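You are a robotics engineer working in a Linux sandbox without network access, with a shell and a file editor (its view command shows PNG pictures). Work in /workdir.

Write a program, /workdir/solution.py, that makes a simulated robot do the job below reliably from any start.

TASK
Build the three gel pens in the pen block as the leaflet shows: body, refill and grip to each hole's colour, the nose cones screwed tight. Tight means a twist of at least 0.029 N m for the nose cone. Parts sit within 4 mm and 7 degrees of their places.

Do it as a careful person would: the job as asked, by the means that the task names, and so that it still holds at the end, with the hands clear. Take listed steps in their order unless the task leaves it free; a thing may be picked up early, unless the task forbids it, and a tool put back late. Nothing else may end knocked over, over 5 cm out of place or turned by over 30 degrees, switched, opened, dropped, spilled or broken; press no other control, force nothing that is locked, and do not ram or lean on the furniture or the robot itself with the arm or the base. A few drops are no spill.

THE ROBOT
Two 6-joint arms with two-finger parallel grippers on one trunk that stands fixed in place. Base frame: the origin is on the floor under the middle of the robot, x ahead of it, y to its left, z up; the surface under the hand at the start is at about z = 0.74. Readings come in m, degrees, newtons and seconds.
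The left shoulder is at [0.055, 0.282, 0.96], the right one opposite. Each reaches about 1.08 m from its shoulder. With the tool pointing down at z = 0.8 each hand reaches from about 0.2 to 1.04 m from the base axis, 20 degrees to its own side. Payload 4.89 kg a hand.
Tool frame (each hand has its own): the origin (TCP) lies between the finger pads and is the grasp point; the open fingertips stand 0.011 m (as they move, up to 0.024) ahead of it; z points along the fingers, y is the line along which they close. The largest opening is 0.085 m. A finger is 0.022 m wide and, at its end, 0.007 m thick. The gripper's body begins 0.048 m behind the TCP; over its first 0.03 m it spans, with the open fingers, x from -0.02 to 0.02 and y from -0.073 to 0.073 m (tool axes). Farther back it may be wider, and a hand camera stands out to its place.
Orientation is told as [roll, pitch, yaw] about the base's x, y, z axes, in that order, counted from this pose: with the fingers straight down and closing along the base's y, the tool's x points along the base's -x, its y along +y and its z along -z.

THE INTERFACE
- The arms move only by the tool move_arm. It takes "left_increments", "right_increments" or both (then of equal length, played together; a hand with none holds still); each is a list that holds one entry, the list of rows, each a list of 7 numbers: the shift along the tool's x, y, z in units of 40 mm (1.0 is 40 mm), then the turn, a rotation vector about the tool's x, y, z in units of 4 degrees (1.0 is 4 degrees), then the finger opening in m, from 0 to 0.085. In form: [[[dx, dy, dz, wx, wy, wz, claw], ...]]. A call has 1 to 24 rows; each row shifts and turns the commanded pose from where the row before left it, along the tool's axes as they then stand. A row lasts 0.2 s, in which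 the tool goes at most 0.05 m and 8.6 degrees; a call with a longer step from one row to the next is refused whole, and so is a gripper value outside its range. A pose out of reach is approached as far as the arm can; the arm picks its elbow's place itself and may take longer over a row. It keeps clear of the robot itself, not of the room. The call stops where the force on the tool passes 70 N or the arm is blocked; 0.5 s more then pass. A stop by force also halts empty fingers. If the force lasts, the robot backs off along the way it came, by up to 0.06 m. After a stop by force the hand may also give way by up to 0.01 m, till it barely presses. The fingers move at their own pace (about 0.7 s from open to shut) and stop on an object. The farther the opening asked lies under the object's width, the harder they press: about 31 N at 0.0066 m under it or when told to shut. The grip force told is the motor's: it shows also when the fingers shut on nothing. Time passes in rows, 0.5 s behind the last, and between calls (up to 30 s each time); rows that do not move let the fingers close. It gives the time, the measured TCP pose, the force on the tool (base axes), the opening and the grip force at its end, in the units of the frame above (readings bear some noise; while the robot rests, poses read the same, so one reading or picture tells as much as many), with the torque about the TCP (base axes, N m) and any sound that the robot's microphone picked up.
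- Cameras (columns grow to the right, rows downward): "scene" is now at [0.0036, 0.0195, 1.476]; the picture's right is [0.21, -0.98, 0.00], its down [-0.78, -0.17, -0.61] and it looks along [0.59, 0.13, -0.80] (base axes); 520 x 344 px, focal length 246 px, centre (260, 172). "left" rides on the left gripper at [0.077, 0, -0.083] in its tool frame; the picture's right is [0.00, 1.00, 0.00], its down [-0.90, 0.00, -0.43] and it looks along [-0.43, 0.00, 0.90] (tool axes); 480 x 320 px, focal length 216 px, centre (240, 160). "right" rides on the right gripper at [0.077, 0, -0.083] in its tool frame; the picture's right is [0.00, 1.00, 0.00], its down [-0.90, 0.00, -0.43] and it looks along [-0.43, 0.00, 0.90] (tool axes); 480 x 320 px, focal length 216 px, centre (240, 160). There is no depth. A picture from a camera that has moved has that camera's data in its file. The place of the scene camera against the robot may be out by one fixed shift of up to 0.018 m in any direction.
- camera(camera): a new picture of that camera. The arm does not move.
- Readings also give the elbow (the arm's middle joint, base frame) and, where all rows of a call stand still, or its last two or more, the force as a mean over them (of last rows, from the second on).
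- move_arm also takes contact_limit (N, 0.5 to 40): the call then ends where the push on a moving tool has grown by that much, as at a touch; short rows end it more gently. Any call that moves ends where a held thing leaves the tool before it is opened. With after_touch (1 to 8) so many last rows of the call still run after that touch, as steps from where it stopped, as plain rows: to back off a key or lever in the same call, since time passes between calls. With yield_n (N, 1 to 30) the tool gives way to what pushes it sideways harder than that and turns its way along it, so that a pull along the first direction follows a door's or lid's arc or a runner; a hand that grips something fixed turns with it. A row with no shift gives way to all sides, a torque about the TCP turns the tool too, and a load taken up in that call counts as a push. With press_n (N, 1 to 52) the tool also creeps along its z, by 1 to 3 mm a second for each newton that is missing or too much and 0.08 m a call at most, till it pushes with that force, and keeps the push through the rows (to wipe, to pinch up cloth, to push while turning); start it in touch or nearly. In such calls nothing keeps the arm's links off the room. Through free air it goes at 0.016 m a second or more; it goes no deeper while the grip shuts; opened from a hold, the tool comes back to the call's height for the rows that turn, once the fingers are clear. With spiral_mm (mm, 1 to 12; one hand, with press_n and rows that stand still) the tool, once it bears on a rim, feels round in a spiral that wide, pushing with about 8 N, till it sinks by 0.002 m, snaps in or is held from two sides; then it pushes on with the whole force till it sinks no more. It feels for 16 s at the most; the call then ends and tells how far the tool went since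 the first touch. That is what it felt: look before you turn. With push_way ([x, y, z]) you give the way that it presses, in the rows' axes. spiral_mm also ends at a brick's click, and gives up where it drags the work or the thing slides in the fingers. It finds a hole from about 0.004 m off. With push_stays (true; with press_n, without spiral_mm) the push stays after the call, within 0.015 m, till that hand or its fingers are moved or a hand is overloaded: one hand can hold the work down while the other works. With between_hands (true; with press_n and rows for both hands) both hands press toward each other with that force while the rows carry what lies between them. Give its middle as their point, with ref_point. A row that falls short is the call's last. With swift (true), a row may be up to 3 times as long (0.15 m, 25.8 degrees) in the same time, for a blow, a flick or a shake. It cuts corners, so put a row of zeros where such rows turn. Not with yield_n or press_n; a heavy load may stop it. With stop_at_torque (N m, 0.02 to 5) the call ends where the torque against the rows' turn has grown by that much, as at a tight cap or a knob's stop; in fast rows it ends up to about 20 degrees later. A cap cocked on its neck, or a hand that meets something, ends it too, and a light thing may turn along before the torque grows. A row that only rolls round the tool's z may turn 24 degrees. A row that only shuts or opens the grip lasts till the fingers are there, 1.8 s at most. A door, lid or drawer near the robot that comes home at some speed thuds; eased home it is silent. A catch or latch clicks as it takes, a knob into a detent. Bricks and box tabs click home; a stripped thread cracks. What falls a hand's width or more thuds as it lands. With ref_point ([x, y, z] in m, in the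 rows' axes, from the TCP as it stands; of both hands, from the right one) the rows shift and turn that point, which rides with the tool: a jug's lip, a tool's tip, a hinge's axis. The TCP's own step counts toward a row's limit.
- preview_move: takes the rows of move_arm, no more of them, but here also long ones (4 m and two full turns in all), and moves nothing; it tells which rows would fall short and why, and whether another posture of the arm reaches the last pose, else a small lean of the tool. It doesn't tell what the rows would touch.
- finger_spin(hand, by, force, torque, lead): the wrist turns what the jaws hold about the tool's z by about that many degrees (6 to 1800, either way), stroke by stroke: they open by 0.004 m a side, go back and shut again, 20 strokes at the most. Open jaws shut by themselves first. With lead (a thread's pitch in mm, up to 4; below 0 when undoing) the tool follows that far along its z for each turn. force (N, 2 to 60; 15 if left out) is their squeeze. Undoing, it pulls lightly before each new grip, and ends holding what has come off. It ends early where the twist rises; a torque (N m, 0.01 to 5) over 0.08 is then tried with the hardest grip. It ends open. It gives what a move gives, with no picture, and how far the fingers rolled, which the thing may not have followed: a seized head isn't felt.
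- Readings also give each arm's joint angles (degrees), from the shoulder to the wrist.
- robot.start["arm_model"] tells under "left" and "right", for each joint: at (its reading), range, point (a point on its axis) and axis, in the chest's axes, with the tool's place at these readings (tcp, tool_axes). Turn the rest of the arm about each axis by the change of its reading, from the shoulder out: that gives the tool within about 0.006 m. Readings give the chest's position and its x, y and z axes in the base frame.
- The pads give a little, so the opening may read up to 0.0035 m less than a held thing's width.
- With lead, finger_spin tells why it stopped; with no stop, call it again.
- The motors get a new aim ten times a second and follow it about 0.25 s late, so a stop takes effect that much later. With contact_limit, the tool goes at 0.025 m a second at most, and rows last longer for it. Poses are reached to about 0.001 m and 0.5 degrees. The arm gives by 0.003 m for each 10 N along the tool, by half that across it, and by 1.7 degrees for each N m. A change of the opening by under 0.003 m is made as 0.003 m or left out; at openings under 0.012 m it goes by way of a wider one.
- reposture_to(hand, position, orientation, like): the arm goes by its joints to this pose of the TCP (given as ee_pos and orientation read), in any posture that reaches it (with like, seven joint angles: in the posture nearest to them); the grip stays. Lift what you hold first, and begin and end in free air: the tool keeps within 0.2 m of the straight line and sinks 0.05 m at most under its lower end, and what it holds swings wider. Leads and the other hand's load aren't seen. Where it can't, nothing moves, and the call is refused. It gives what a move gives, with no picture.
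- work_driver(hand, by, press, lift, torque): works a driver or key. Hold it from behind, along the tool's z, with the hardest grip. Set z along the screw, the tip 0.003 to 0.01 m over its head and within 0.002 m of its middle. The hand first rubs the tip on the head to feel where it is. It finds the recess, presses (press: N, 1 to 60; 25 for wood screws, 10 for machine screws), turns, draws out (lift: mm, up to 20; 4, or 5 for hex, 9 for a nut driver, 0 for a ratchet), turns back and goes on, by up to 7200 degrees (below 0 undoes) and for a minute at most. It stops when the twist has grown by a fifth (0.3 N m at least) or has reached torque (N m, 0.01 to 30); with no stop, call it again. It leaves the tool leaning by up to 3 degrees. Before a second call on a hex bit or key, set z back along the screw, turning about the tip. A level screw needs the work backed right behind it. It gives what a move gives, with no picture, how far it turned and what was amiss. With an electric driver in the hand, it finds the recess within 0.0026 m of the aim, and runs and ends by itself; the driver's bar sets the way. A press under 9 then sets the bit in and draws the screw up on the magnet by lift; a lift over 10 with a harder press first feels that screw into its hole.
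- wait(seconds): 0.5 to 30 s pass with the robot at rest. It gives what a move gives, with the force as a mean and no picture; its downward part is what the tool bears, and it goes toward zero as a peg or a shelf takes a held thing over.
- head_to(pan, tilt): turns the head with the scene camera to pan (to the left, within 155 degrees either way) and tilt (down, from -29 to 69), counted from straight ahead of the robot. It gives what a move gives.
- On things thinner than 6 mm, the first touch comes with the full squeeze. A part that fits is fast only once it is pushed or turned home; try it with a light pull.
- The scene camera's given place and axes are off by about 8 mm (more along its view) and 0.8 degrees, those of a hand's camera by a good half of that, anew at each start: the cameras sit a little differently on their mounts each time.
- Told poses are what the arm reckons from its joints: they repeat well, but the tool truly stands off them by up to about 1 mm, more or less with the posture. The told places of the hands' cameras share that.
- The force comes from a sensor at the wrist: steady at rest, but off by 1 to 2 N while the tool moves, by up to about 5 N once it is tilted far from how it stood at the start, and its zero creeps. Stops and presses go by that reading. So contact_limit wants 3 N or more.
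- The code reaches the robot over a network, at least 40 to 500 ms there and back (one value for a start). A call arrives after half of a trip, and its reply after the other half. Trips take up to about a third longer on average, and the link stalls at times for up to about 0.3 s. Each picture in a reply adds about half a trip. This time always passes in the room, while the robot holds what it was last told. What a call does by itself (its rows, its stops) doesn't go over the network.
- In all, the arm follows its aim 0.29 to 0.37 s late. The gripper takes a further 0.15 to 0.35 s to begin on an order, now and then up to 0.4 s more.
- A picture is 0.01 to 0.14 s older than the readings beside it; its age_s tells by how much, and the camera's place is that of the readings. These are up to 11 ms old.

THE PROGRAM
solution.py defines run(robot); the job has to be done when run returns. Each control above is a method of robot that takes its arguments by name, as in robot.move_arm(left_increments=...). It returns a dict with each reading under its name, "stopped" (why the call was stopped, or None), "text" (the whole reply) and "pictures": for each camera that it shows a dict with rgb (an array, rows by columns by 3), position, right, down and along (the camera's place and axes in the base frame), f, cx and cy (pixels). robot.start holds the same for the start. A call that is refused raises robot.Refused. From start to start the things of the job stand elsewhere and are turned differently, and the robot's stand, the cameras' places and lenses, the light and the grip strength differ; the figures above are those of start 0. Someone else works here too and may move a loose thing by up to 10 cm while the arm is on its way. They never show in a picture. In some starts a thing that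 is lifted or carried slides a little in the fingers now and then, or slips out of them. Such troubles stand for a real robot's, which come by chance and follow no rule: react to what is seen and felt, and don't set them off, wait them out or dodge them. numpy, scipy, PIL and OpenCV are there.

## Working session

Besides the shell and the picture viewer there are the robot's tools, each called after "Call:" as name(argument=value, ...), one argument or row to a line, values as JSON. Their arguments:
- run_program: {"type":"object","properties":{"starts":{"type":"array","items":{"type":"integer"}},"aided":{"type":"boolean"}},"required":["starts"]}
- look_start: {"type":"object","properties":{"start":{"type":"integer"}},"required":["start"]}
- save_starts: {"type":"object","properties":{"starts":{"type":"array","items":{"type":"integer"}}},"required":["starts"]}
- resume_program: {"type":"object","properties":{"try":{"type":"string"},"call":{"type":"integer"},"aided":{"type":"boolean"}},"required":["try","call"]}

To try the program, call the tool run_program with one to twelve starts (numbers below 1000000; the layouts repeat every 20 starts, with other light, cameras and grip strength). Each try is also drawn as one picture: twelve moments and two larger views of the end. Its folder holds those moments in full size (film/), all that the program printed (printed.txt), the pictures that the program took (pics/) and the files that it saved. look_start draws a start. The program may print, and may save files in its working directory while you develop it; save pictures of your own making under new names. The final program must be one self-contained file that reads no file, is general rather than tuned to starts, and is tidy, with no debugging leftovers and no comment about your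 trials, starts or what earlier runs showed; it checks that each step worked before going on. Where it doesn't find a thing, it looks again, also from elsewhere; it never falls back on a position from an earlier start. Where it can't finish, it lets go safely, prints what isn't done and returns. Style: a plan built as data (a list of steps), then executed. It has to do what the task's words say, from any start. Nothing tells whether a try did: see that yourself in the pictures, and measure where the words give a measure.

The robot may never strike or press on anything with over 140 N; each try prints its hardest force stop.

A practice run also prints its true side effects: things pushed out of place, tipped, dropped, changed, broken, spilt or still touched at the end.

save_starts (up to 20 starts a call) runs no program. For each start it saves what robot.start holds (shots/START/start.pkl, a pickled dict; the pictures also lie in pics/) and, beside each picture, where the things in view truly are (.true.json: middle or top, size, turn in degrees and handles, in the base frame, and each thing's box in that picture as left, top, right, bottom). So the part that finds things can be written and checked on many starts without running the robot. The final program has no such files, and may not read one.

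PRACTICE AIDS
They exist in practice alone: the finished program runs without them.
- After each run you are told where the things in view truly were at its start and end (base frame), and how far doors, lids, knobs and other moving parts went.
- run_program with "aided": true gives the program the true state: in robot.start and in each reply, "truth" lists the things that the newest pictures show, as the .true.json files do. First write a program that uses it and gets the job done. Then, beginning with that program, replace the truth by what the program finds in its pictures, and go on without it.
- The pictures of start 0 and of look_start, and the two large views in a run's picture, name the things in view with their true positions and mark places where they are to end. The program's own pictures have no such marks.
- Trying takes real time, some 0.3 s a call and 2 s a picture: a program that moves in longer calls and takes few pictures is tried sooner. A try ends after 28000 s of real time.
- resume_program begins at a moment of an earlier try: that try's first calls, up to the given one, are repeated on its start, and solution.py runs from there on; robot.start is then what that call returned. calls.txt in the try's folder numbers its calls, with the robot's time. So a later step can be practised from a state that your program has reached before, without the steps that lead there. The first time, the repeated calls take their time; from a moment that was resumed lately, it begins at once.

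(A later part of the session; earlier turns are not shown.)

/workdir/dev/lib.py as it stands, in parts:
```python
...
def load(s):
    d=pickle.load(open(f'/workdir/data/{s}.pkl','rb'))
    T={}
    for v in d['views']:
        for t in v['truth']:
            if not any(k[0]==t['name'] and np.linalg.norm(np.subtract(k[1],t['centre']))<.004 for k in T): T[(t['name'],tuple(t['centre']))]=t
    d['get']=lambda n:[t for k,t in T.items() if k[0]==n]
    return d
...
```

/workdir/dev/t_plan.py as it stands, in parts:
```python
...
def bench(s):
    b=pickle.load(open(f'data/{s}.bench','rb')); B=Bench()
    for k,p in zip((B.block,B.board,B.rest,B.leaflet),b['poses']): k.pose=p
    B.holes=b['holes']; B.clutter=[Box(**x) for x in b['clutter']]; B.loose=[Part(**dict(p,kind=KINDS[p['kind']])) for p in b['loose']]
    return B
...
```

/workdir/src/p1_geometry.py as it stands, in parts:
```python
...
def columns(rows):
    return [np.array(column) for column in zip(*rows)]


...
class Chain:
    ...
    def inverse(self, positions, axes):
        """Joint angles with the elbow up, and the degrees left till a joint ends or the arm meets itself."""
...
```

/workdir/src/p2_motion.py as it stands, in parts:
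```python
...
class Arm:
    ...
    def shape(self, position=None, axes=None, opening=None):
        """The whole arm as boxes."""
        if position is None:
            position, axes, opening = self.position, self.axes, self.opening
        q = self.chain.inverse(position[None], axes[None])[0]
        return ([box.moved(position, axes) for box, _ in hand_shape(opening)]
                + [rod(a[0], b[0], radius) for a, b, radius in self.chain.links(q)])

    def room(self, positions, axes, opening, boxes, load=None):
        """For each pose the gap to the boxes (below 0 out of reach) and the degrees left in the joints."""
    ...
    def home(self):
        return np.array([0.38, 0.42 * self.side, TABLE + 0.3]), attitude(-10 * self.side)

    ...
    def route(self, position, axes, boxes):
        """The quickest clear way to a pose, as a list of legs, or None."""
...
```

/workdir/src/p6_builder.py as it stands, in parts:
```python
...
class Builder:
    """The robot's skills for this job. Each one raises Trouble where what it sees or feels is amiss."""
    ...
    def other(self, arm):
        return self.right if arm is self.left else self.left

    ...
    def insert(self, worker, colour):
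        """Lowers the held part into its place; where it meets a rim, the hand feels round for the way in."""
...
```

```bash
cd /workdir; cat src/p5_choices.py; cat dev/debug.py; cat dev/lib.py; cat dev/ed.py; cat dev/build.sh
```

```text
# ---------------------------------------------------------------- choosing poses

NECK_TOP, HOLE_MOUTH = 0.884, 0.782
# Per kind: the stations at which the pads may end below, the span that they can grip, and a full grip's length.
GRIPPING = {BODY: ((-0.028, -0.018, -0.008), (-0.059, 0.032), 0.022),
            REFILL: ((0.0, 0.012), (-0.05, 0.0375), 0.022),
            GRIP: ((-0.007, -0.002, 0.002, 0.006), (-0.014, 0.014), 0.013),
            CONE: ((-0.0118,), (-0.011, -0.005), 0.006)}


@dataclass
class Grasp:
    """A pose of the open hand round a part, and how the part then lies in the tool's axes."""
    position: np.ndarray
    axes: np.ndarray
    opening: float
    load: Part
    merit: float = 0.0


def pad_span(load, shift=0.0):
    """The stations between which a held part's axis runs over the pads."""
    tip = fingertip(2 * max(load.kind.radii))
    centre = (load.centre + shift * np.cross(load.axis, (0, 1, 0)))[::2]
    ends = (np.array([[-PAD_HALF_WIDTH, tip - PAD_LENGTH], [PAD_HALF_WIDTH, tip]]) - centre) / (load.axis[::2] + 1e-9)
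    return ends.min(0).max(), ends.max(0).min()


def holds(part):
    """Ways to have a part between the pads so that it can go onto a pen, each with its merit."""
    lower_ends, (low, high), full = GRIPPING[part.kind]
    tip = np.array([0, 0, fingertip(2 * max(part.kind.radii))])
    for lean, offset, lower_end in product(range(-90, 91, 15), np.arange(-0.02, 0.0201, 0.002), lower_ends):
        axis = attitude(0, lean).T @ UP
        load = replace(part, centre=tip + offset * np.cross(axis, (0, 1, 0)), axis=axis)
        load.centre = load.centre + (pad_span(load)[0] - lower_end) * axis
        spans = np.array([pad_span(load, shift) for shift in (-0.002, 0, 0.002)])
        cover = (np.minimum(spans[:, 1], high) - np.maximum(spans[:, 0], low)).min()
        if cover > 0.5 * full:
            wander = np.abs(spans[:, 0] - lower_end).max() * (part.kind is CONE)
            off_middle = abs(load.point(np.clip(spans[1].mean(), low, high))[0])
            yield load, 1.5 * min(cover / full, 1) - 150 * wander - 25 * off_middle - 0.5 * (lean / 90) ** 2


def aligned(load, axis, spins):
    """Tool axes that bring a held part onto an axis, turned about it by each of the spins."""
    return turn(np.radians(spins)[:, None] * axis) @ frame_along(axis) @ frame_along(load.axis).T


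def pen_grasps(part):
    """Grasps of a part from which it can go straight onto a pen."""
    grasps = []
    for (load, merit), sign in product(holds(part), (1, -1) if part.kind is GRIP else (1,)):
        for axes in aligned(load, sign * part.axis, np.arange(0, 360, 15)):
            if axes[2, 2] < -0.4:
                merit_here = merit - 0.5 * (angle_between(axes[:, 2], -UP) / 90) ** 2 - 0.8 * abs(axes[2, 1])
                grasps.append(Grasp(part.centre - axes @ load.centre, axes, 2 * max(part.kind.radii), load, merit_here))
    return grasps


def any_grasps(part):
    """Grasps that serve to lift a part out of a tight place: across it, end to end or in between."""
    grasps, kind = [], part.kind
    for yaw, pitch in product(bearing(part.axis) + np.arange(0, 360, 15), range(-45, 46, 15)):
        axes = attitude(yaw, pitch)
        endwise = abs(part.axis @ axes[:, 1])
        if kind.half > 0.03 and endwise > 0.1:
            continue
        width = 2 * (endwise * kind.half + np.sqrt(max(1 - endwise ** 2, 0)) * max(kind.radii))
        middle = part.point(-0.004 * (kind is CONE) * (1 - endwise)) + 0.007 * abs(part.axis[2]) * (kind is GRIP) * UP
        askew = np.sin(2 * np.arccos(min(endwise / max(np.hypot(*part.axis[:2]), 0.3), 1)))
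        for aside, depth in product((-0.008, -0.004, 0, 0.004, 0.008), (0.0005, 0.002, 0.004, 0.007)):
            position = middle - axes @ (aside, 0, fingertip(width) - depth)
            merit = 1 + 150 * min(depth, 0.004) - 50 * abs(aside) - 1.2 * askew - 0.3 * endwise - 0.3 * abs(pitch) / 45
            grasps.append(Grasp(position, axes, width, part.moved(-axes.T @ position, axes.T), merit))
    return grasps


def clear_grasps(arm, grasps, boxes, least_gap, count=40):
    """The grasps that the arm reaches from above with room round the fingers, the best first."""
    grasps = sorted(grasps, key=lambda grasp: -grasp.merit)
    positions, axes = np.array([grasp.position for grasp in grasps]), np.array([grasp.axes for grasp in grasps])
    widths = np.round([grasp.opening for grasp in grasps], 3)
    tips = np.array([(x, y, 0.024, 0) for x in (-0.011, 0.011) for y in (-1, 0, 1)])
    corners = positions[:, None] + (tips[:, :3] * (1, 0.008, 1)) @ axes.transpose(0, 2, 1)
    near = [box for box in boxes if box.distance(positions[0]) < 0.5]
    hopeful = clearance(np.concatenate([corners, np.zeros((len(grasps), 6, 1))], 2), near) > least_gap - 0.001
    hopeful &= arm.chain.inverse(positions, axes)[1] > 4
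    found, order = [], np.flatnonzero(hopeful)
    for chunk in np.array_split(order[:3000], len(order[:3000]) // 150 + 1):
        for width in np.unique(widths[chunk]):
            group = chunk[widths[chunk] == width]
            for slack in (0.009, 0.005):
                gaps, left = np.full(len(group), 0.003), np.arange(len(group))
                for opening, lift in ((width + slack, 0), (width, 0), (width + slack, 0.012), (width + slack, 0.04)):
                    rooms = arm.room(positions[group[left]] + lift * UP, axes[group[left]], opening, near)[0]
                    gaps[left] = np.minimum(gaps[left], rooms)
                    left = left[gaps[left] > least_gap]
                found += [replace(grasps[i], opening=width + slack, merit=grasps[i].merit + 350 * gap + 70 * slack)
                          for i, gap in zip(group[left], gaps[left])]
        found.sort(key=lambda grasp: -grasp.merit)
        if len(found) >= count and found[count // 4].merit > grasps[chunk[-1]].merit + 1.5:
            break
    return found


def rim_height(kind):
    return HOLE_MOUTH if kind is BODY else NECK_TOP


def tool_position(load, axes, seat, bottom):
    """Where the TCP is when the held part is on the pen's axis with its lower end at a height."""
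    return seat.point((bottom - seat.centre[2]) / seat.axis[2] + load.kind.half) - axes @ load.centre


def deepest(load):
    """The height of a part's lower end when the hand has taken it as far as it can."""
    kind = load.kind
    if kind is REFILL:
        return NECK_TOP - kind.half - pad_span(load)[0]
    return kind.seat - kind.half + 0.003 * (kind is CONE)


def hover_height(kind):
    return {BODY: HOLE_MOUTH + 0.02, REFILL: NECK_TOP + 0.015}.get(kind, NECK_TOP + 0.03)


def screwing_position(body):
    """Where the TCP is when the fingertips take the nose cone's rim, just above the grip."""
    return body.point(0.8822 - BODY.seat + fingertip(0.013))


def ease(gaps, spare):
    """A merit for room round an arm and in its joints; below 0 where there is too little."""
    return np.where((gaps > 0.0025) & (spare > 2), 50 * np.minimum(gaps, 0.02) + np.minimum(spare, 25) / 25, -9)


def seatings(arm, load, seat, boxes):
    """Tool axes in which the arm can put a held part on the pen, the best first, with their merits.

    A part that is already upright in the hand keeps its turn if it can."""
    axes = aligned(load, seat.axis, np.arange(0, 360, 15))
    bonus = np.zeros(len(axes))
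    if arm.load is not None and angle_between(arm.aim_axes @ load.axis, seat.axis) < 30:
        off = np.cross(arm.aim_axes @ load.axis, seat.axis)
        axes = np.vstack([axes, [turn(unit(off) * np.arcsin(np.linalg.norm(off))) @ arm.aim_axes]])
        bonus = np.append(bonus, 2 if flat_dist(arm.aim, seat.centre) < 0.06 else 0.2)
    width = 2 * max(load.kind.radii)
    merits = np.min([ease(*arm.room(tool_position(load, axes, seat, bottom) + lift * UP, axes, opening, boxes))
                     for bottom, lift, opening in ((deepest(load), 0, width + 0.012), (deepest(load), 0.06, width + 0.012),
                                                   (hover_height(load.kind), 0.01, width))], 0)
    return [(axes[i], merits[i] + bonus[i]) for i in np.argsort(-merits - bonus) if merits[i] > 0]


HOLD_OPENING, HOLD_APPROACH = 0.026, 0.06


def side_holds(body):
    """Poses in which a hand holds a standing body from the side, with merits yet to be cut down."""
    turns = product(range(0, 360, 10), (-66, -58, -50, -42, 42, 50, 58, 66, 74))
    axes = turn(np.cross(UP, body.axis)) @ np.array([attitude(yaw, pitch) for yaw, pitch in turns])
    return [(body.point(0.002) - turned @ (0, 0, 0.012), turned, np.inf) for turned in axes]


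def clear_holds(arm, holds, boxes):
    """The holds that the arm can reach into past the boxes, the best first."""
    for back in (0, HOLD_APPROACH, HOLD_APPROACH / 2):
        if holds:
            positions, axes, merits = columns(holds)
            merits = np.minimum(merits, ease(*arm.room(positions - back * axes[:, :, 2], axes, HOLD_OPENING, boxes)))
            holds = [(positions[i], axes[i], merits[i]) for i in np.argsort(-merits) if merits[i] > 0]
    return holds


@dataclass
class Teamwork:
    """The working hand's axes on a pen, and the poses in which the other hand can hold the body meanwhile."""
    axes: np.ndarray
    holds: list
    merit: float


def viewpoints(arm, marks, distance, place, slant, boxes, blockers):
    """Poses that show the marks at a place in the arm's picture, with their lines of sight and their costs."""
    target = marks.mean(0)
    axes = np.array([attitude(yaw, pitch) for yaw in range(-180, 180, 20) for pitch in range(-55, 96, 15)])
    sights = axes @ unit(CAMERA_ALONG + place[0] * np.array([0, 1, 0]) + place[1] * np.array([-0.9, 0, -0.43]))
    slants = np.degrees(np.arccos(-sights[:, 2]))
    axes, sights = (array[(slants >= slant[0]) & (slants <= slant[1])] for array in (axes, sights))
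    cameras = target - distance * sights
    positions = cameras - axes @ CAMERA_AT
    gaps, spare = arm.room(positions, axes, WIDE, boxes)
    hidden = np.array([np.any([box.hides(marks, camera) for box in blockers], 0).mean() for camera in cameras])
    shade = np.linalg.norm((positions - 0.08 * axes[:, :, 2] - target)[:, :2], axis=1)
    good = (gaps > 0.018) & (spare > 6)
    return positions[good], axes[good], sights[good], (2 * hidden + 0.5 * ramp(shade, 0.12, 0.04))[good]


# ======== development only
import time as _time, traceback as _tb, pickle as _pk
np.set_printoptions(precision=1, suppress=True, linewidth=200)
_N = {BODY: 'gel pen body', REFILL: 'gel refill', GRIP: 'pen grip', CONE: 'nose cone'}
_CAP = 3600
class _Cut(BaseException): pass
class _Spy:
    def __init__(s, robot):
        s.r = robot; s.start = robot.start; s.Refused = robot.Refused; s.truth = []; s.t = 0; s.n = 0; s.pics = 0; s.looks = []; s.step = ''; s.bad = 0
    def __getattr__(s, name):
        f = getattr(s.r, name)
        def call(**k):
            if s.t > _CAP or s.bad > 14: raise _Cut()
            s.n += 1; o = f(**k); s.t = o.get('t', s.t)
            if name == 'camera': s.pics += 1
            if o.get('truth'): s.truth = o['truth']
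            txt = o.get('text', '')
            extra = [l for l in txt.split('\n') if 'sound' in l.lower() or 'first touch' in l or 'rolled' in l or 'twist' in l or 'out of reach' in l or 'heard' in l]
            if (o.get('stopped') or extra or 'spiral_mm' in k) and 'left_ee_pos' in o:
                h = 'left' if ('left_increments' in k or k.get('hand') == 'left') else 'right'
                st = str(o.get('stopped')); st = 'touch' if 'changed by' in st else 'sank' if 'sank' in st else st[:70]
                _log(f"   {name} {h} {np.array(o[h+'_ee_pos'])*1000} op={o[h+'_opening']} F={o[h+'_ft_force']} Mz={o[h+'_moment'][2]} stop={st} {[e[-130:] for e in extra]}")
            return o
        return call
_S = [None]
def _log(t): print(f"[{_S[0].n} p{_S[0].pics} {_S[0].t:.0f}s] {t}", flush=True)
def _err(p):
    ts = [t for t in _S[0].truth if t['name'] == _N[p.kind]]
    if not ts: return ''
    t = min(ts, key=lambda t: dist(t['centre'], p.centre))
    return f"err {(p.centre - t['centre']) * 1000} truth tilt {t['tilt']}"
def _d(p): return f"{p.colour or ''} {p.kind.name} {(p.centre*1000)} tilt {p.tilt():.0f} hd {bearing(p.axis):.0f} sc {p.score:.2f}{' L'*p.leaning} {_err(p)}"
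def _ser(o):
    if isinstance(o, Kind): return {'__k': KINDS.index(o)}
    if isinstance(o, (list, tuple)): return type(o)(_ser(x) for x in o)
    if isinstance(o, dict): return {k: _ser(v) for k, v in o.items()}
    if isinstance(o, (Bench, Stand, Part, Box, Arm, Chain, Eye)):
        return {'__c': type(o).__name__, **{k: _ser(v) for k, v in vars(o).items() if k not in ('robot', 'arm')}}
    return o.copy() if isinstance(o, np.ndarray) else o
def _wrap(owner, name, after=None, before=None):
    f = owner[name] if isinstance(owner, dict) else getattr(owner, name)
    def g(*a, **k):
        if before: _log(before(*a, **k))
        o = f(*a, **k)
        if after:
            t = after(o, *a, **k)
            if t: _log(t)
        return o
    if isinstance(owner, dict): owner[name] = g
    else: setattr(owner, name, g)
def _meta(o, b, arm, *a): o.meta = (_S[0].pics, arm.position, arm.axes, arm.opening, _S[0].truth)
def _keep(o, b, arm, *a, **k):
    import sys
    _S[0].looks.append(dict(n=_S[0].n, step=_S[0].step, by=[sys._getframe(i).f_code.co_name for i in range(2, 8) if sys._getframe(i).f_code.co_name != 'g'],
        arm=arm.name, views=[v.meta for v in o], bench=_ser(b.bench), arms=_ser([b.left, b.right]), eye=_ser(b.eyes[arm])))
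def _step(b, s, *a):
    if s != 'clear_hands': _S[0].step = ' '.join([s] + [getattr(x, 'name', x) for x in a])
    return f"== {s} {[getattr(x,'name',x) for x in a]} cpu {_time.process_time():.0f}"
def _bad(o, *a):
    if o: _S[0].bad += 1; return f"!!! {_S[0].step}: {o}"
_G = globals()
_wrap(Builder, 'view', _meta); _wrap(Builder, 'look', _keep)
_wrap(Builder, 'locate', lambda o, *a: ' located ' + _d(o))
_wrap(Builder, 'pick', lambda o, b, arm, *a: f'  picked op {arm.opening} sq {arm.squeeze}', lambda b, arm, p, g, l: f" pick {arm.name} at {g.position*1000} merit {g.merit:.2f} open {g.opening*1000:.0f} lean {np.degrees(np.arctan2(g.load.axis[0], -g.load.axis[2])):.0f} down {angle_between(g.axes[:,2],-UP):.0f} roll {np.degrees(np.arcsin(g.axes[2,1])):.0f} load {g.load.centre*1000}")
_wrap(Builder, 'team_for', lambda o, *a: None if o and o[2] > 1.8 else f"  team {o and (o[0].name, round(float(o[2]),2))}")
_wrap(Builder, 'put_aside', None, lambda b, arm: ' put aside')
_wrap(Builder, 'search', None, lambda b, k, c: f' search {k.name} {c}')
_wrap(Builder, 'survey', lambda o, b, m, *a, **k: f" survey {m[:2]*1000}: " + ', '.join(f"{(p.colour or '')[:2]}{p.kind.name[0]} {p.score:.2f}" for p in b.bench.loose))
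_wrap(Builder, 'hold', lambda o, b, h, p: f"  hold {h.name} of {len(p)} best {p[0][2]:.2f} toward {bearing(h.axes[:,2]):.0f} pitch {angle_between(h.axes[:,2],-UP):.0f} op {h.opening} F {h.force}")
_wrap(Builder, 'sight_pen', lambda o, b, arm, c, *a, **k: f"  pen n{len(o)} " + _d(b.bench.bodies[c]) if c in b.bench.bodies else None)
_wrap(Builder, 'confirm', lambda o, b, arm, k, c: o and '  confirm ' + _d(o))
_wrap(Builder, 'tighten', lambda o, *a: f'  tighten {o:.3f}')
_wrap(Builder, 'insert', lambda o, b, w, c: f"  inserted bottom {b.held(w).point(-w.load.kind.half)*1000} op {w.opening}", lambda b, w, c: f"  insert {w.name} at {w.position*1000} seat {b.bench.seat(w.load.kind, c).point(-w.load.kind.half)*1000} deepest {deepest(w.load)*1000:.1f}")
_wrap(_G, 'fit_held', lambda o, p, pads, *a: f"  held moved {pads[1].T@(o.centre-p.centre)*1000} turned {angle_between(o.axis,p.axis):.1f} sc {o.score:.2f} {_err(o)} | assumed {_err(p)[:22]}")
_wrap(Bench, 'follow', lambda o, b, s, v: f"  {s.name} moved {o*1000:.0f}" if o > .003 else None)
_wrap(Block, 'fit_rings', lambda o, b, v, calibrate=False: f"  rings {o:.2f} n{len(v)} {b.pose[:2]*1000} bias {v[0].eye.arm.bias*1000}" if calibrate or o > .4 else None)
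_wrap(_G, 'attempt', _bad, _step)
_run = run
def run(robot):
    import sys
    _S[0] = _Spy(robot); out = sys.stdout; sys.stdout = open('log.txt', 'w')
    try: _run(_S[0])
    except (Exception, _Cut): _tb.print_exc(file=sys.stdout, limit=-3)
    sys.stdout.close(); sys.stdout = out
    _pk.dump(_S[0].looks, open('looks.pkl', 'wb'))
    L = open('log.txt').read().strip().split('\n')
    print(len([l for l in L if '!!!' in l or 'Trying again' in l]), 'troubles;', L[-1][:120], '; last:', _S[0].step)
import pickle,glob,sys,time
import numpy as np, cv2
def load(s):
    d=pickle.load(open(f'/workdir/data/{s}.pkl','rb'))
    T={}
    for v in d['views']:
        for t in v['truth']:
            if not any(k[0]==t['name'] and np.linalg.norm(np.subtract(k[1],t['centre']))<.004 for k in T): T[(t['name'],tuple(t['centre']))]=t
    d['get']=lambda n:[t for k,t in T.items() if k[0]==n]
    return d
def sheet(ims,cols,out,rgb=True):
    h=max(i.shape[0] for i in ims);w=max(i.shape[1] for i in ims)
    W=np.zeros((h*((len(ims)+cols-1)//cols),w*cols,3),np.uint8)
    for k,i in enumerate(ims):
        if i.ndim==2: i=np.dstack([i]*3)
        W[h*(k//cols):h*(k//cols)+i.shape[0],w*(k%cols):w*(k%cols)+i.shape[1]]=i
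    cv2.imwrite(out,W[...,::-1] if rgb else W)
def label(im,t):
    im=np.ascontiguousarray(im); cv2.putText(im,str(t),(2,12),0,.45,(255,255,0),1); return im
class FakeArm: pass
def views(d,s,G,tag=None,cam=None,cal=True):
    out=[]; eyes=d.setdefault('eyes',{})
    for v in d['views']:
        c=v['cam']
        if v['tag']=='start' and c=='scene': continue
        if c not in eyes:
            a=None
            if c!='scene':
                a=FakeArm(); a.bias=np.zeros(3)
            eyes[c]=G['Eye'](c,a)
            if a and cal:
                x=pickle.load(open(f"/workdir/data/{s}_{c}.cal",'rb')); eyes[c].lens=x[:6]
                a.bias=x[8:11]-[*d['get']('pen block')[0]['centre'][:2],.7812]
        elif (tag and not v['tag'].startswith(tag)) or (cam and c!=cam): continue
        boxes=[]
        if c!='scene':
            st=d['start']; o=st[c+'_orientation']
            p,ax,op=v.get('pose') or (np.array(st[c+'_ee_pos']),G['attitude'](o[2],o[1],o[0]),.085)
            boxes=[b.moved(p-eyes[c].arm.bias,ax) for b,_ in G['hand_shape'](op)[4:]+G['hand_shape'](0)[1:2]]
        w=G['View'](v['pic'],eyes[c],boxes); w.tag=v['tag']; w.rgb=np.array(v['pic']['rgb'],np.uint8)
        if (tag and not v['tag'].startswith(tag)) or (cam and c!=cam) or (not tag and (c=='scene' or v['tag']=='start')): continue
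        out.append(w)
    return out
def src(*names):
    G={}
    exec(compile(''.join(open(f).read() for n in names for f in sorted(glob.glob(f'/workdir/src/p{n}_*.py'))),'src','exec'),G); return G
def crop(v,P,r=32,sc=3):
    c=v.project(np.array(P,float)); M=np.array([[sc,0,sc*(r-c[0]+.5)-.5],[0,sc,sc*(r-c[1]+.5)-.5]])
    im=cv2.warpAffine(v.rgb,M,(2*r*sc,2*r*sc),flags=cv2.INTER_CUBIC)
    return im,lambda Q:((v.project(np.array(Q,float))-c+r)*sc-.5)
def dots(im,uv,col=(255,255,0)):
    for p in uv.reshape(-1,2):
        x,y=int(round(p[0])),int(round(p[1]))
        if 0<=x<im.shape[1] and 0<=y<im.shape[0]: im[y,x]=col
def scatter(sets,title='',W=480,H=380):
    allx=np.concatenate([s[0] for s in sets]); ally=np.concatenate([s[1] for s in sets]); im=np.full((H,W,3),255,np.uint8)
    x0,x1,y0,y1=allx.min(),allx.max(),ally.min(),ally.max()
    fx=lambda x:(40+(x-x0)/(x1-x0+1e-9)*(W-50)); fy=lambda y:(H-22-(y-y0)/(y1-y0+1e-9)*(H-42))
    for lo,hi,hor in((x0,x1,0),(y0,y1,1)):
        st=min((m*10.**e for e in range(-4,4) for m in(1,2,5) if (hi-lo)/(m*10.**e)<9))
        for v in np.arange(np.ceil(lo/st)*st,hi,st):
            if hor: cv2.line(im,(40,int(fy(v))),(W,int(fy(v))),(225,)*3); cv2.putText(im,f'{v:.3g}',(0,int(fy(v))+4),0,.38,(0,0,0))
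            else: cv2.line(im,(int(fx(v)),18),(int(fx(v)),H-20),(225,)*3); cv2.putText(im,f'{v:.3g}',(int(fx(v))-12,H-6),0,.38,(0,0,0))
    for x,y,c,r in sets:
        for a,b in zip(fx(x),fy(y)): cv2.circle(im,(int(a),int(b)),r,c,-1)
    cv2.putText(im,title,(60,13),0,.45,(0,0,0)); return im
P1,P2,P3,P4,P5,P6=[f'/workdir/src/{n}.py' for n in ('p1_geometry','p2_motion','p3_view','p4_parts','p5_choices','p6_builder')]
def sub(path, old, new, count=1):
    s=open(path).read(); assert old in s, (path, old[:70]); open(path,'w').write(s.replace(old,new,count))
def between(path, a, b, new):
    s=open(path).read(); i=s.index(a); j=len(s) if b is None else s.index(b,i+1); open(path,'w').write(s[:i]+new+s[j:])
#!/bin/bash
cd /workdir; cat src/p[1-6]_*.py "$@" > solution.py; python -m py_compile solution.py && wc -l solution.py
python dev/names.py solution.py
```

```bash
cd /workdir; sed -n 1,300p src/p6_builder.py
```

```text
# ---------------------------------------------------------------- the work

CALIBRATION_PLACES = ((0, -0.1), (0.35, -0.25), (-0.35, -0.3), (0, 0.1), (-0.4, -0.05), (0.4, -0.05), (0, -0.35))
TIGHT, SCREW_OPENING = 0.045, 0.022


class Builder:
    """The robot's skills for this job. Each one raises Trouble where what it sees or feels is amiss."""

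    def __init__(self, robot):
        self.robot, self.bench = robot, Bench()
        self.left, self.right = Arm(robot, "left"), Arm(robot, "right")
        self.eyes = {arm: Eye(arm.name, arm) for arm in (self.left, self.right)}
        self.holding = None
        self.last_seen = {}
        self.failed_grasps = []
        self.rolled = dict.fromkeys(COLOURS, 0.0)

    # ---- moving and looking

    def other(self, arm):
        return self.right if arm is self.left else self.left

    def nearer(self, point):
        return self.left if point[1] > 0.12 else self.right

    def held(self, arm):
        return arm.load.moved(arm.position, arm.axes)

    def obstacles(self, arm, but=None):
        other = self.other(arm)
        return self.bench.boxes(but) + other.shape() + (self.held(other).boxes() if other.load else [])

    def travel(self, arm, position, axes, boxes=None):
        """Goes to a pose round all that is known. Tells whether there was a way."""
        legs = arm.route(position, axes, self.obstacles(arm) if boxes is None else boxes)
        for leg in legs or ():
            stopped = arm.follow(*leg)
            self.check_load(arm)
            if stopped == OUT_OF_REACH:
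                return False
            if stopped:
                raise Trouble(f"the {arm.name} arm was stopped on its way: {stopped}")
        return legs is not None

    def go(self, arm, position, axes):
        if not self.travel(arm, position, axes):
            self.park(self.other(arm))
            if not self.travel(arm, position, axes):
                raise Trouble(f"there is no clear way for the {arm.name} arm")

    def park(self, arm):
        if dist(arm.aim, arm.home()[0]) > 0.01 and arm.load is None and not self.travel(arm, *arm.home()):
            arm.line(arm.aim + 0.03 * UP, speed=0.025, contact_limit=6)
            self.travel(arm, *arm.home())

    def check_load(self, arm):
        if arm.load is not None and arm.opening < arm.least_opening:
            name, self.last_seen[arm.load.kind], arm.load = arm.load.kind.name, arm.position, None
            raise Trouble(f"the {name} slipped out of the {arm.name} hand")

    def view(self, arm, picture=None):
        picture = picture or self.robot.camera(camera=arm.name)["pictures"][arm.name]
        shape = arm.shape()
        return View(picture, self.eyes[arm], shape[1:2] + shape[4:-6])

    def look(self, arm, marks, count, distance, slant=(0, 45), places=((0, -0.2),)):
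        """Takes pictures of some points from as many different sides."""
        if arm.claw < WIDE:
            self.open_wide(arm)
        marks = marks if np.ndim(marks) == 2 else marks + np.vstack([0.007 * circle(4), 0.004 * UP])
        blockers = self.bench.blockers() + self.other(arm).shape()
        views, used = [], []
        for place in (places * count)[:count]:
            for stretch in (1, 1.25, 1.6):
                positions, axes, sights, costs = viewpoints(arm, marks, distance * stretch, place, slant, self.obstacles(arm), blockers)
                if len(costs) > 8:
                    break
            if not len(costs):
                continue
            costs = costs + 0.06 * np.abs(arm.chain.inverse(positions, axes)[0] - arm.q).sum(1)
            for sight in used:
                costs = costs + 1.5 * ramp(np.degrees(np.arccos(np.clip(sights @ sight, -1, 1))), 55, 0) ** 2
            for best in np.argsort(costs)[:4]:
                if self.travel(arm, positions[best], axes[best]):
                    used.append(sights[best])
                    views.append(self.view(arm))
                    break
        if len(views) < min(count, 2):
            raise Trouble(f"the {arm.name} camera finds no place to look from")
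        return views

    def open_wide(self, arm):
        if arm.room(arm.aim[None], arm.aim_axes[None], WIDE, self.obstacles(arm))[0][0] < 0.004:
            if not self.travel(arm, arm.aim + 0.08 * UP, arm.aim_axes):
                self.park(arm)
        arm.set_claw(WIDE)

    # ---- finding things

    def lay_out(self):
        """Finds the stands in the head's picture, with the arms out of the way."""
        for arm in (self.left, self.right):
            if self.eyes[arm].grey is None:
                self.view(arm, self.robot.start["pictures"][arm.name])
            if not self.travel(arm, *arm.home(), self.bench.room + self.other(arm).shape()):
                raise Trouble("the arms cannot get out of the way")
        pan, tilt = self.robot.start["head pan, tilt"]
        for aside in (0, 20, -20):
            if aside:
                self.robot.head_to(pan=pan + aside, tilt=tilt - 5)
            picture = self.robot.camera(camera="scene")["pictures"]["scene"]
            if self.bench.lay_out(View(picture, Eye("scene"), self.left.shape() + self.right.shape())):
                return
        raise Trouble("the stands are not all in view")

    def calibrate(self, side):
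        """Finds how a hand's camera sits from the rings on the block. The left arm's readings set the frame."""
        arm, bench = getattr(self, side), self.bench
        block, before = bench.block, bench.block.pose
        views = self.look(arm, block.middle(), 1, 0.3, slant=(0, 25))
        if block.search(views, before, 0.12) < block.least:
            raise Trouble("the block is not where it was")
        block.pose[2] = before[2] + (block.pose[2] - before[2] + np.pi / 2) % np.pi - np.pi / 2
        views += self.look(arm, block.place(block.spots), 7, 0.22, slant=(10, 50), places=CALIBRATION_PLACES)
        block.pose = block.refined(views, block.pose)[0]
        if len(views) < 5 or block.fit_rings(views, calibrate=True) > 0.4:
            self.eyes[arm].lens = np.zeros(6)
            raise Trouble("the pictures of the block do not agree")
        shift = at_height(block.pose - before, 0)
        if arm is self.right and np.linalg.norm(shift) < 0.004:
            arm.add_bias(shift)
            block.pose = block.pose - shift
        if arm is self.left:
            bench.holes = block.holes(views)
            bench.leaflet.pose = bench.leaflet.refined(views, bench.leaflet.pose + shift * (np.linalg.norm(shift) < 0.04))[0]
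        self.park(arm)

    def survey(self, middle, reach=0.17, distance=0.29):
        """Looks over a piece of the table and takes in the stands and the parts there."""
        arm = self.nearer(middle)
        self.park(self.other(arm))
        views = self.look(arm, at_height(middle, PLATE_TOP), 5, distance, slant=(0, 38))
        self.follow_stands(views, middle, reach)
        self.bench.scan(views, middle, reach)

    def follow_stands(self, views, middle, reach):
        """Refits the stands round a spot. Tells which of them have been moved."""
        bench = self.bench
        near = [stand for stand in (bench.board, bench.rest, bench.block) if flat_dist(stand.pose, middle) < min(reach + 0.08, 0.14)]
        return [stand for stand in near if bench.follow(stand, views) > 0.008]

    def take_stock(self, name):
        stand = getattr(self.bench, name)
        self.survey(stand.middle(), 0.17 if name == "board" else 0.09)
        self.park(self.nearer(stand.pose))

    def candidates(self, kind, colour):
        """The known loose parts that would do, those with the most room round them first."""
        bench = self.bench
        parts = [part for part in bench.loose if part.kind is kind and part.colour in (colour, None)]
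        return sorted(parts, key=lambda part: -clearance(part.balls()[None] + (0, 0, 0.006, 0), bench.boxes(part)[1:])[0])

    def search(self, kind, colour):
        """Looks for a part that is not known to lie anywhere: where it was, round the stands, then all over."""
        bench = self.bench
        home = bench.rest if kind is BODY else bench.board
        places = [(self.last_seen[kind], 0.17)] if kind in self.last_seen else []
        places += [(home.middle(), 0.17), (bench.block.middle(), 0.17)]
        places += [(spot, 0.07) for spot in bench.board.place(lattice((-0.045, 0.045), (0.08,), TABLE))]
        places += [(spot, 0.17) for spot in lattice((0.42, 0.62), (0.05, -0.17, 0.27, -0.39, 0.49), TABLE)]
        for middle, reach in places:
            self.survey(middle, reach, 0.29 if reach > 0.1 else 0.22)
            if self.candidates(kind, colour):
                return
        raise Lost(f"no {kind.name} is to be found")

    def locate(self, kind, colour):
        """Finds a part and measures it from close by."""
        for _ in range(4):
            if not self.candidates(kind, colour):
                self.search(kind, colour)
            known = self.candidates(kind, colour)[0]
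            arm, middle = self.nearer(known.centre), known.centre
            self.last_seen[kind] = middle
            self.park(self.other(arm))
            views = self.look(arm, middle, 6 if kind is CONE else 3, 0.2, slant=(0, 48) if kind is not REFILL else (25, 60))
            for stand in self.follow_stands(views, middle, 0.04):
                self.survey(stand.middle())
                break
            else:
                self.bench.scan(views, middle, 0.04)
                for part in self.candidates(kind, colour):
                    if dist(part.centre, middle) < 0.012:
                        return part
        raise Trouble(f"the {kind.name} keeps escaping a close look")

    # ---- picking up and putting down

    def untried(self, grasps):
        """The grasps, with those marked down that are like one that has failed."""
        for grasp, (position, axes) in product(grasps, self.failed_grasps):
            if dist(grasp.position, position) < 0.006 and np.abs(np.diag(grasp.axes.T @ axes))[1:].min() > 0.95:
                grasp.merit -= 0.8
        return grasps

    def team_for(self, part, colour):
        """The best arm and grasp with which a part can go straight onto its pen, and their merit, or None."""
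        grasps, best = self.untried(pen_grasps(part)), None
        first = self.nearer(part.centre)
        for arm in (first, self.other(first)):
            other, teams = self.other(arm), {}
            holds = self.holds_for(other, colour, part)
            for grasp in clear_grasps(arm, grasps, self.bench.boxes(part) + other.shape(*other.home(), WIDE), 0.0004):
                if best is not None and grasp.merit <= best[2]:
                    break
                lean = tuple(np.round(grasp.load.axis, 2))
                if lean not in teams:
                    teams[lean] = self.seating(arm, grasp.load, colour, holds, part)
                merit = grasp.merit + min(teams[lean].merit - 1, 0) if teams[lean] else -np.inf
                if merit > (best[2] if best else -np.inf):
                    best = arm, grasp, merit
            if best is not None and best[2] > part.kind.good_grasp:
                break
        return best

    def pick(self, arm, part, grasp, least_opening):
        """Takes a part and lifts it clear."""
        self.park(self.other(arm))
        top = part.centre[2] + abs(part.axis[2]) * part.kind.half
        lift = max(0.04, top - grasp.position[2] + 0.04) * UP
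        arm.set_claw(grasp.opening)
        self.go(arm, grasp.position + lift, grasp.axes)
        self.failed_grasps.append((grasp.position, grasp.axes))
        stopped = (arm.line(grasp.position + 0.012 * UP, speed=0.02, contact_limit=4)
                   or arm.line(grasp.position, speed=0.008, contact_limit=4))
        if stopped and arm.position[2] > grasp.position[2] + 0.002:
            arm.line(arm.aim + lift, speed=0.04)
            raise Trouble(f"the fingers met something on the way to the {part.kind.name}")
        if stopped:
            arm.line(arm.aim + 0.001 * UP)
        arm.set_claw(part.kind.claw)
        if arm.opening < least_opening:
            arm.set_claw(grasp.opening)
            arm.line(arm.aim + lift, speed=0.04)
            raise Trouble(f"the fingers closed beside the {part.kind.name}")
        self.bench.forget(part)
        off = arm.axes.T @ (grasp.position - arm.position) * (1, 0, 1)
        arm.load, arm.least_opening = replace(grasp.load, centre=grasp.load.centre + off), least_opening
        arm.line(arm.aim + (0.055 if part.kind is REFILL else 0.04) * UP, speed=0.03)
        self.check_load(arm)
        self.failed_grasps.pop()

    def put_aside(self, arm):
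        """Lays what the arm holds on a bare piece of the table."""
        bench, load = self.bench, arm.load
        boxes = self.obstacles(arm)
        room = clearance(np.column_stack([bench.bare, np.zeros(len(bench.bare))])[:, None], boxes[1:], 0.12)
        wish = np.array([0.46, np.clip(arm.position[1], -0.1, 0.3), TABLE])
        spots = bench.bare[np.argsort(np.linalg.norm(bench.bare - wish, axis=1) - 3 * room)[:12:4]]
        tilts = sorted((attitude(0, pitch) for pitch in range(-65, 66, 5)),
                       key=lambda tilt: abs(angle_between(tilt @ load.axis, UP) - load.kind.lying_tilt) - 20 * -tilt[2, 2])
        if load.kind.half < 0.03 and arm.axes[2, 2] < -0.5:
            tilts = [arm.axes] + tilts
        for tilt, spot in product(tilts[:3], spots):
            axes = np.array([yawed(yaw) @ tilt for yaw in range(0, 360, 20)])
            positions = spot - (axes @ load.centre) * (1, 1, 0)
            part, pads = load.moved(positions[0], axes[0]), hand_balls(arm.opening)
            lowest = min(gap_below(load.kind, np.concatenate([part.centre, part.axis])[None], [])[0],
                         (pads[:, :3] @ tilt[2] - pads[:, 3]).min() - 0.0005)
            positions = positions - (lowest - 0.0005) * UP
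            merits = ease(*arm.room(positions + 0.03 * UP, axes, arm.opening + 0.012, boxes, load))
            merits += 0.5 * axes @ load.axis @ unit(at_height(arm.chain.base - spot, 0))
            for best in np.argsort(-merits)[:2]:
                if merits[best] > 0.8 and self.travel(arm, positions[best] + 0.03 * UP, axes[best]):
                    return self.set_down(arm, positions[best])
        raise Trouble(f"there is no place to put the {load.kind.name} down")

    def set_down(self, arm, position):
        """Lowers a part till it touches, and leaves it there."""
        if arm.line(position + 0.008 * UP, speed=0.02, contact_limit=4) or arm.line(position, speed=0.008, contact_limit=3):
            arm.line(arm.aim + 0.001 * UP)
        part, arm.load = self.held(arm), None
        self.bench.loose.append(replace(part, leaning=False))
        arm.set_claw(max(arm.opening, 2 * max(part.kind.radii)) + 0.012)
        arm.line(arm.aim + 0.05 * UP, speed=0.04)

    def fetch(self, kind, colour):
        """Gets a part into a hand, by way of the bare table where it leans or is hemmed in."""
        for moves in range(4):
            part = self.locate(kind, colour)
            team = None if part.leaning and kind is CONE and moves < 2 else self.team_for(part, colour)
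            in_the_open = clearance(part.balls()[None], self.bench.boxes(part)[1:])[0] > 0.04
            if team and (team[2] > kind.good_grasp or moves > 1 or (in_the_open and moves)):
                self.pick(team[0], part, team[1], kind.least_opening)
                return team[0]
            arm = self.nearer(part.centre)
            grasps = clear_grasps(arm, self.untried(any_grasps(part)), self.obstacles(arm, part), -0.002)
```

```bash
cd /workdir; sed -n 301,600p src/p6_builder.py
```

```text
            if not grasps:
                raise Trouble(f"the {kind.name} cannot be reached")
            self.pick(arm, part, grasps[0], min(kind.least_opening, kind.claw + 0.003))
            self.put_aside(arm)
        raise Trouble(f"the {kind.name} does not come to lie well")

    # ---- at the block

    def holds_for(self, helper, colour, but=None):
        return clear_holds(helper, side_holds(self.bench.seat(BODY, colour)), self.bench.boxes(but, colour))

    def seating(self, worker, load, colour, holds, but=None):
        """The best teamwork for putting a part on its pen, or None. A body needs no helping hand."""
        seat, best = self.bench.seat(load.kind, colour), None
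        for axes, merit in seatings(worker, load, seat, self.bench.boxes(but, colour)):
            if load.kind is BODY:
                return Teamwork(axes, [], merit)
            if not holds or best is not None and merit + min(holds[0][2] - 1.3, 0) < best.merit + 0.1:
                break
            sweep = [box for bottom in (deepest(load), hover_height(load.kind))
                     for box in worker.shape(tool_position(load, axes, seat, bottom), axes, 0.026)]
            left = clear_holds(self.other(worker), holds, sweep)
            if left and (best is None or merit + min(left[0][2] - 1.3, 0) > best.merit):
                best = Teamwork(axes, left, merit + min(left[0][2] - 1.3, 0))
        return best

    def sight_pen(self, arm, colour, count, part=None):
        """Measures the block and the pen's body anew, in pictures that also show a held part. Gives the pictures."""
        bench = self.bench
        for _ in range(3):
            marks = bench.seat(BODY, colour).point(np.array([[-0.03], [0.03], [0.07]]))
            if part is not None:
                marks = np.vstack([marks[:2], part.point(-part.kind.half * np.array([[1], [0.6]]))])
            views = self.look(arm, marks, count, 0.2, slant=(40, 72), places=((0, -0.15),))
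            if bench.follow(bench.block, views) < 0.01:
                break
        if BODY in bench.built[colour]:
            hole = bench.block.place(bench.block.spots)[bench.holes[colour]]
            upright = np.concatenate([at_height(hole, BODY.seat), UP])
            body = fit_part(bench.seat(BODY, colour), views, self.blockers(arm), cost=staying(upright, (0.003, 0.003, 0.001), 0.05))
            if body.score < 0.4 * BODY.least:
                raise Trouble(f"the {colour} body is not seen in its hole")
            bench.bodies[colour] = replace(body, centre=body.point((BODY.seat - body.centre[2]) / body.axis[2]))
        return views

    def blockers(self, arm):
        other = self.other(arm)
        return self.bench.blockers() + [box for box in other.shape()[:-6] if box.round == 0]

    def hold(self, helper, holds):
        """The helper closes round the pen's body, in a good pose that is near."""
        helper.set_claw(HOLD_OPENING)
        positions, turns, merits = columns(holds)
        merits = np.minimum(merits, 1.6) - 0.08 * np.abs(helper.chain.inverse(positions, turns)[0] - helper.q).sum(1)
        for best in np.argsort(-merits)[:9:4]:
            position, axes = positions[best], turns[best]
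            if self.travel(helper, position - HOLD_APPROACH * axes[:, 2], axes):
                break
        else:
            raise Trouble("there is no clear way to the pen for the helping hand")
        self.holding = helper
        if helper.line(position, speed=0.025, contact_limit=4):
            raise Trouble("the helping hand met something on its way to the pen")
        helper.set_claw(0.0)
        if helper.opening < BODY.least_opening:
            raise Trouble("the helping hand closed beside the pen")

    def let_go(self):
        helper, self.holding = self.holding, None
        if helper is not None:
            helper.set_claw(HOLD_OPENING)
            helper.line(helper.aim - HOLD_APPROACH * helper.aim_axes[:, 2], speed=0.05)

    def line_up(self, worker, colour):
        """Brings the held part over its place, as the other hand's camera sees both. Gives the helper's holds."""
        bench, helper, kind = self.bench, self.other(worker), worker.load.kind
        for looks in range(4):
            team = self.seating(worker, worker.load, colour, [] if kind is BODY else self.holds_for(helper, colour))
            if team is None:
                raise Trouble(f"the {kind.name} cannot be put on as it lies in the hand")
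            position = tool_position(worker.load, team.axes, bench.seat(kind, colour), hover_height(kind))
            if looks and dist(position, worker.position) < 0.012 and np.trace(team.axes.T @ worker.axes) > 2.97:
                worker.line(position, team.axes, speed=0.02)
                return team.holds
            self.go(worker, position, team.axes)
            part = self.held(worker)
            views = self.sight_pen(helper, colour, 3, part)
            pads = worker.position + 0.012 * worker.axes[:, 2], worker.axes
            seen = fit_held(part, pads, views, self.blockers(helper))
            if kind.dyed and seen.score > kind.least / 2:
                load = seen.moved(-worker.axes.T @ worker.position, worker.axes.T)
                worker.load = replace(load, axis=unit(load.axis * (1, 0, 1)))
        raise Trouble(f"the {kind.name} cannot be lined up")

    def insert(self, worker, colour):
        """Lowers the held part into its place; where it meets a rim, the hand feels round for the way in."""
        load, axes = worker.load, worker.aim_axes
        kind, seat = load.kind, self.bench.seat(load.kind, colour)
        rim, floor = rim_height(kind), deepest(load)

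        def bottom():
            self.check_load(worker)
            return self.held(worker).point(-kind.half)[2]

        held_in = False
        if (worker.line(tool_position(load, axes, seat, rim + 0.005), speed=0.02, contact_limit=3)
                or worker.line(tool_position(load, axes, seat, rim - 0.009), speed=0.008, contact_limit=3)):
            reply = worker.play([[0.0] * 6 + [worker.claw]] * 2, press_n=kind.push, spiral_mm=4,
                                push_way=list(map(float, worker.axes.T @ -seat.axis)))
            worker.rest_here(reply)
            held_in = "sank" in (reply["stopped"] or "")
        if floor + 0.003 < bottom() < rim - 0.004:
            worker.line(worker.aim + (floor + 0.001 - bottom()) * seat.axis, speed=0.02, contact_limit=kind.push + 2)
        if bottom() > min(floor + 0.006, rim + (0.002 if held_in else -0.001)):
            raise Trouble(f"the {kind.name} does not go in")
        worker.line(worker.aim + 0.0008 * UP)

    def put_on(self, worker, colour):
        """Puts the held part on its pen and lets go of it."""
        kind = worker.load.kind
        for tries_left in (2, 1, 0):
            try:
                holds = self.line_up(worker, colour)
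                if holds:
                    self.hold(self.other(worker), holds)
                self.insert(worker, colour)
                break
            except Trouble as trouble:
                if worker.load is None or not tries_left:
                    raise
                print(f"Trying again: {trouble}")
                self.back_off()
        worker.load = None
        worker.set_claw(2 * max(kind.radii) + 0.01)
        worker.line(at_height(worker.aim, max(worker.aim[2] + 0.04, NECK_TOP + 0.06)), speed=0.04)
        self.bench.built[colour].append(kind)
        self.last_seen[kind] = self.bench.seat(kind, colour).centre
        self.let_go()

    def mount(self, kind, colour):
        """Puts one part on the pen of this colour and checks that it sits."""
        arm = self.nearer(self.bench.block.pose)
        if kind not in self.bench.built[colour]:
            worker = self.fetch(kind, colour)
            self.put_on(worker, colour)
            arm = self.other(worker)
        self.confirm(arm, kind, colour)

    def confirm(self, arm, kind, colour):
        """Checks in pictures that a part sits in its pen."""
        bench = self.bench
        views = self.sight_pen(arm, colour, count=2)
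        seat = bench.seat(kind, colour)
        if kind is GRIP or kind is CONE:
            pose = np.concatenate([seat.centre, seat.axis])
            return fit_part(seat, views, self.blockers(arm), cost=staying(pose, (0.002, 0.002, 0.008), 0.05))

    def twist(self, worker):
        """The torque that the wrist bears against screwing, as a mean."""
        total = 0.0
        for _ in range(4):
            worker.read(self.robot.wait(seconds=0.5))
            total -= worker.moment @ worker.axes[:, 2]
        return total / 4

    def tighten(self, worker):
        """Gives the nose cone one firm stroke. Tells the twist that it then stands."""
        worker.set_claw(0.0)
        if worker.opening < CONE.least_opening:
            raise Trouble("the fingers find no nose cone to turn")
        worker.follow([worker.aim] * 8, worker.aim_axes @ turn(np.radians(np.arange(3, 25, 3))[:, None] * UP))
        strained = self.twist(worker)
        worker.set_claw(SCREW_OPENING)
        return strained - self.twist(worker)

    def screw(self, colour):
        """Screws the nose cone tight from above while the other hand holds the body."""
        teams = {arm: self.screwing(arm, colour) for arm in (self.right, self.left)}
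        worker = max(teams, key=lambda arm: teams[arm].merit if teams[arm] else -9)
        helper, team = self.other(worker), teams[worker]
        for looks in range(4):
            if team is None:
                raise Trouble("the nose cone cannot be reached from above")
            position, axes = screwing_position(self.bench.seat(BODY, colour)), team.axes
            if looks and dist(position + 0.03 * UP, worker.position) < 0.01:
                break
            worker.set_claw(SCREW_OPENING)
            self.go(worker, position + 0.03 * UP, axes)
            self.sight_pen(helper, colour, count=2)
            team = self.screwing(worker, colour)
        self.hold(helper, team.holds)
        worker.line(position + 0.03 * UP, axes)
        if worker.line(position, speed=0.015, contact_limit=4):
            raise Trouble("the fingers met the nose cone's tip")
        for _ in range(6):
            lead = 0.5 if self.rolled[colour] < 1000 else 0.05
            reply = self.robot.finger_spin(hand=worker.name, by=360, force=20, torque=TIGHT, lead=lead)
            worker.rest_here(reply)
            worker.claw = worker.opening
            self.rolled[colour] += abs(reply["fingers rolled"])
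            if "rose" in reply["text"] and self.tighten(worker) >= TIGHT:
                break
        else:
            raise Trouble("the nose cone does not come tight")
        self.back_off()
        self.confirm(helper, CONE, colour)

    def screwing(self, worker, colour):
        """The teamwork for turning a nose cone from above, with the wrist in the middle of its range, or None."""
        body = self.bench.seat(BODY, colour)
        axes = turn(np.cross(UP, body.axis)) @ np.array([attitude(yaw) for yaw in range(-180, 180, 30)])
        positions = np.tile(screwing_position(body), (len(axes), 1))
        rolls = np.abs(worker.chain.inverse(positions, axes)[0][:, 5])
        swing = rolls < np.radians(105)
        merit = ease(*worker.room(positions[swing], axes[swing], SCREW_OPENING, self.bench.boxes(but_pen=colour))).min()
        sweep = [box for turned in axes[swing] for box in worker.shape(positions[0], turned, SCREW_OPENING)]
        holds = clear_holds(self.other(worker), self.holds_for(self.other(worker), colour), sweep)
        return Teamwork(axes[np.argmin(rolls)], holds, min(merit, holds[0][2])) if holds and merit > 0 else None

    def back_off(self):
        """Takes the working hand straight up off the pen, and then the helping hand away."""
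        block = self.bench.block
        for arm in (self.left, self.right):
            if arm is self.holding or block.pose is None or flat_dist(arm.position, block.pose) > 0.14:
                continue
            if arm.load is None:
                arm.set_claw(max(arm.claw, SCREW_OPENING))
                rise = NECK_TOP + 0.06 - arm.aim[2]
            else:
                rise = hover_height(arm.load.kind) - self.held(arm).point(-arm.load.kind.half)[2]
            if rise > 0.002:
                arm.line(arm.aim + rise * UP, speed=0.025, contact_limit=15)
        self.let_go()

    def clear_hands(self):
        """Lets go safely and takes both hands away."""
        self.back_off()
        for arm in (self.left, self.right):
            if arm.load is not None:
                self.park(self.other(arm))
                self.put_aside(arm)
        for arm in (self.left, self.right, self.left):
            self.park(arm)


# ---------------------------------------------------------------- the plan

@dataclass(frozen=True)
class Step:
    name: str
    skill: str
    arguments: tuple = ()
    pen: str = None     # the steps of one pen depend on each other; all depend on those of no pen
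    tries: int = 3


PLAN = [Step("find the stands", "lay_out"),
        Step("set the left camera true", "calibrate", ("left",)),
        Step("set the right camera true", "calibrate", ("right",)),
        Step("look over the parts board", "take_stock", ("board",)),
        Step("look over the pen rest", "take_stock", ("rest",))]
PLAN += [Step(f"put in the {colour} body", "mount", (BODY, colour), colour, 6) for colour in COLOURS]
PLAN += [Step(f"put in the {colour} refill", "mount", (REFILL, colour), colour, 6) for colour in COLOURS]
PLAN += [Step(f"put on the {colour} grip", "mount", (GRIP, colour), colour, 6) for colour in COLOURS]
PLAN += [step for colour in COLOURS for step in (Step(f"put a nose cone on the {colour} pen", "mount", (CONE, colour), colour, 6),
                                                 Step(f"screw the {colour} pen's nose cone tight", "screw", (colour,), colour))]


def attempt(builder, skill, *arguments):
    """Runs one skill. Gives the trouble that stopped it, or None."""
    try:
        getattr(builder, skill)(*arguments)
    except (Trouble, builder.robot.Refused) as trouble:
        return trouble
    return None


def run(robot):
    builder, undone = Builder(robot), []
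    for step in PLAN:
        if any(failed.pen in (None, step.pen) for failed in undone):
            undone.append(step)
            continue
        for _ in range(step.tries):
            trouble = attempt(builder, step.skill, *step.arguments)
            if trouble is None:
                break
            print(f"{step.name}: {trouble}")
            attempt(builder, "clear_hands")
            if isinstance(trouble, Lost):
                break
        if trouble is not None:
            undone.append(step)
    attempt(builder, "clear_hands")
    print("Not done: " + "; ".join(step.name for step in undone) if undone else "All three pens are built.")
```

```bash
cd /workdir; export OMP_NUM_THREADS=1 OPENBLAS_NUM_THREADS=1; cat > /tmp/d1.py <<'E'
import sys; sys.path.insert(0,'/workdir/dev'); from lib import *
import types
G=src(1,2,3,4,5,6); globals().update({k:v for k,v in G.items() if not k.startswith('__')})
np.set_printoptions(precision=3,suppress=True,linewidth=200)
r=types.SimpleNamespace(start=load(20)['start'])
b=Builder(r)
for arm in (b.left,b.right):
    boxes=b.bench.room+b.other(arm).shape()
    ends=[(arm.aim,arm.aim_axes),arm.home()]
    print(arm.room(*columns(ends),.085,boxes), np.degrees(arm.chain.inverse(*columns(ends))[0]))
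    leg=arm.leg(*ends); print(arm.room(*leg,.085,boxes))
    print(arm.route(*arm.home(),boxes) is not None)
E
python /tmp/d1.py; ls dev/stubs.py; cat /tmp/smoke/20/log.txt | head -20
```

```text
(array([ 0.05 , -0.008]), array([55.   , 26.532])) [[  6.686   7.004  93.01  100.013  90.      6.675]
 [-24.735 -27.722 125.633  97.911  90.    -34.746]]
(array([ 0.05 ,  0.05 ,  0.05 ,  0.05 ,  0.05 ,  0.05 ,  0.05 ,  0.048,  0.041,  0.031,  0.021,  0.01 ,  0.   , -0.008]), array([55.004, 55.004, 53.598, 50.804, 47.847, 44.819, 41.802, 38.871, 36.097, 33.541, 31.262, 29.306, 27.718, 26.532]))
False
(array([ 0.05 , -0.009]), array([51.751, 26.536])) [[  8.922   0.471 102.396 102.868  90.      8.92 ]
 [-24.774 -27.719 125.628  97.91   90.    -34.775]]
(array([ 0.05 ,  0.05 ,  0.05 ,  0.05 ,  0.05 ,  0.05 ,  0.049,  0.04 ,  0.03 ,  0.019,  0.009, -0.001, -0.009]), array([50.323, 48.472, 46.306, 43.929, 41.438, 38.926, 36.477, 34.167, 32.061, 30.211, 28.657, 27.426, 26.536]))
False
[0 p0 0s] == lay_out [] cpu 1
Traceback (most recent call last):
  File "<string>", line 46, in g
  File "src", line 1838, in attempt
  File "/workdir/dev/smoke.py", line 37, in lay_out
    for arm in (self.left,self.right): assert self.travel(arm,*arm.home(),self.bench.room+self.other(arm).shape())
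                                              ~~~~~~~~~~~^^^^^^^^^^^^^^^^^^^^^^^^^^^^^^^^^^^^^^^^^^^^^^^^^^^^^^^^^
AssertionErrorls: cannot access 'dev/stubs.py': No such file or directory
```

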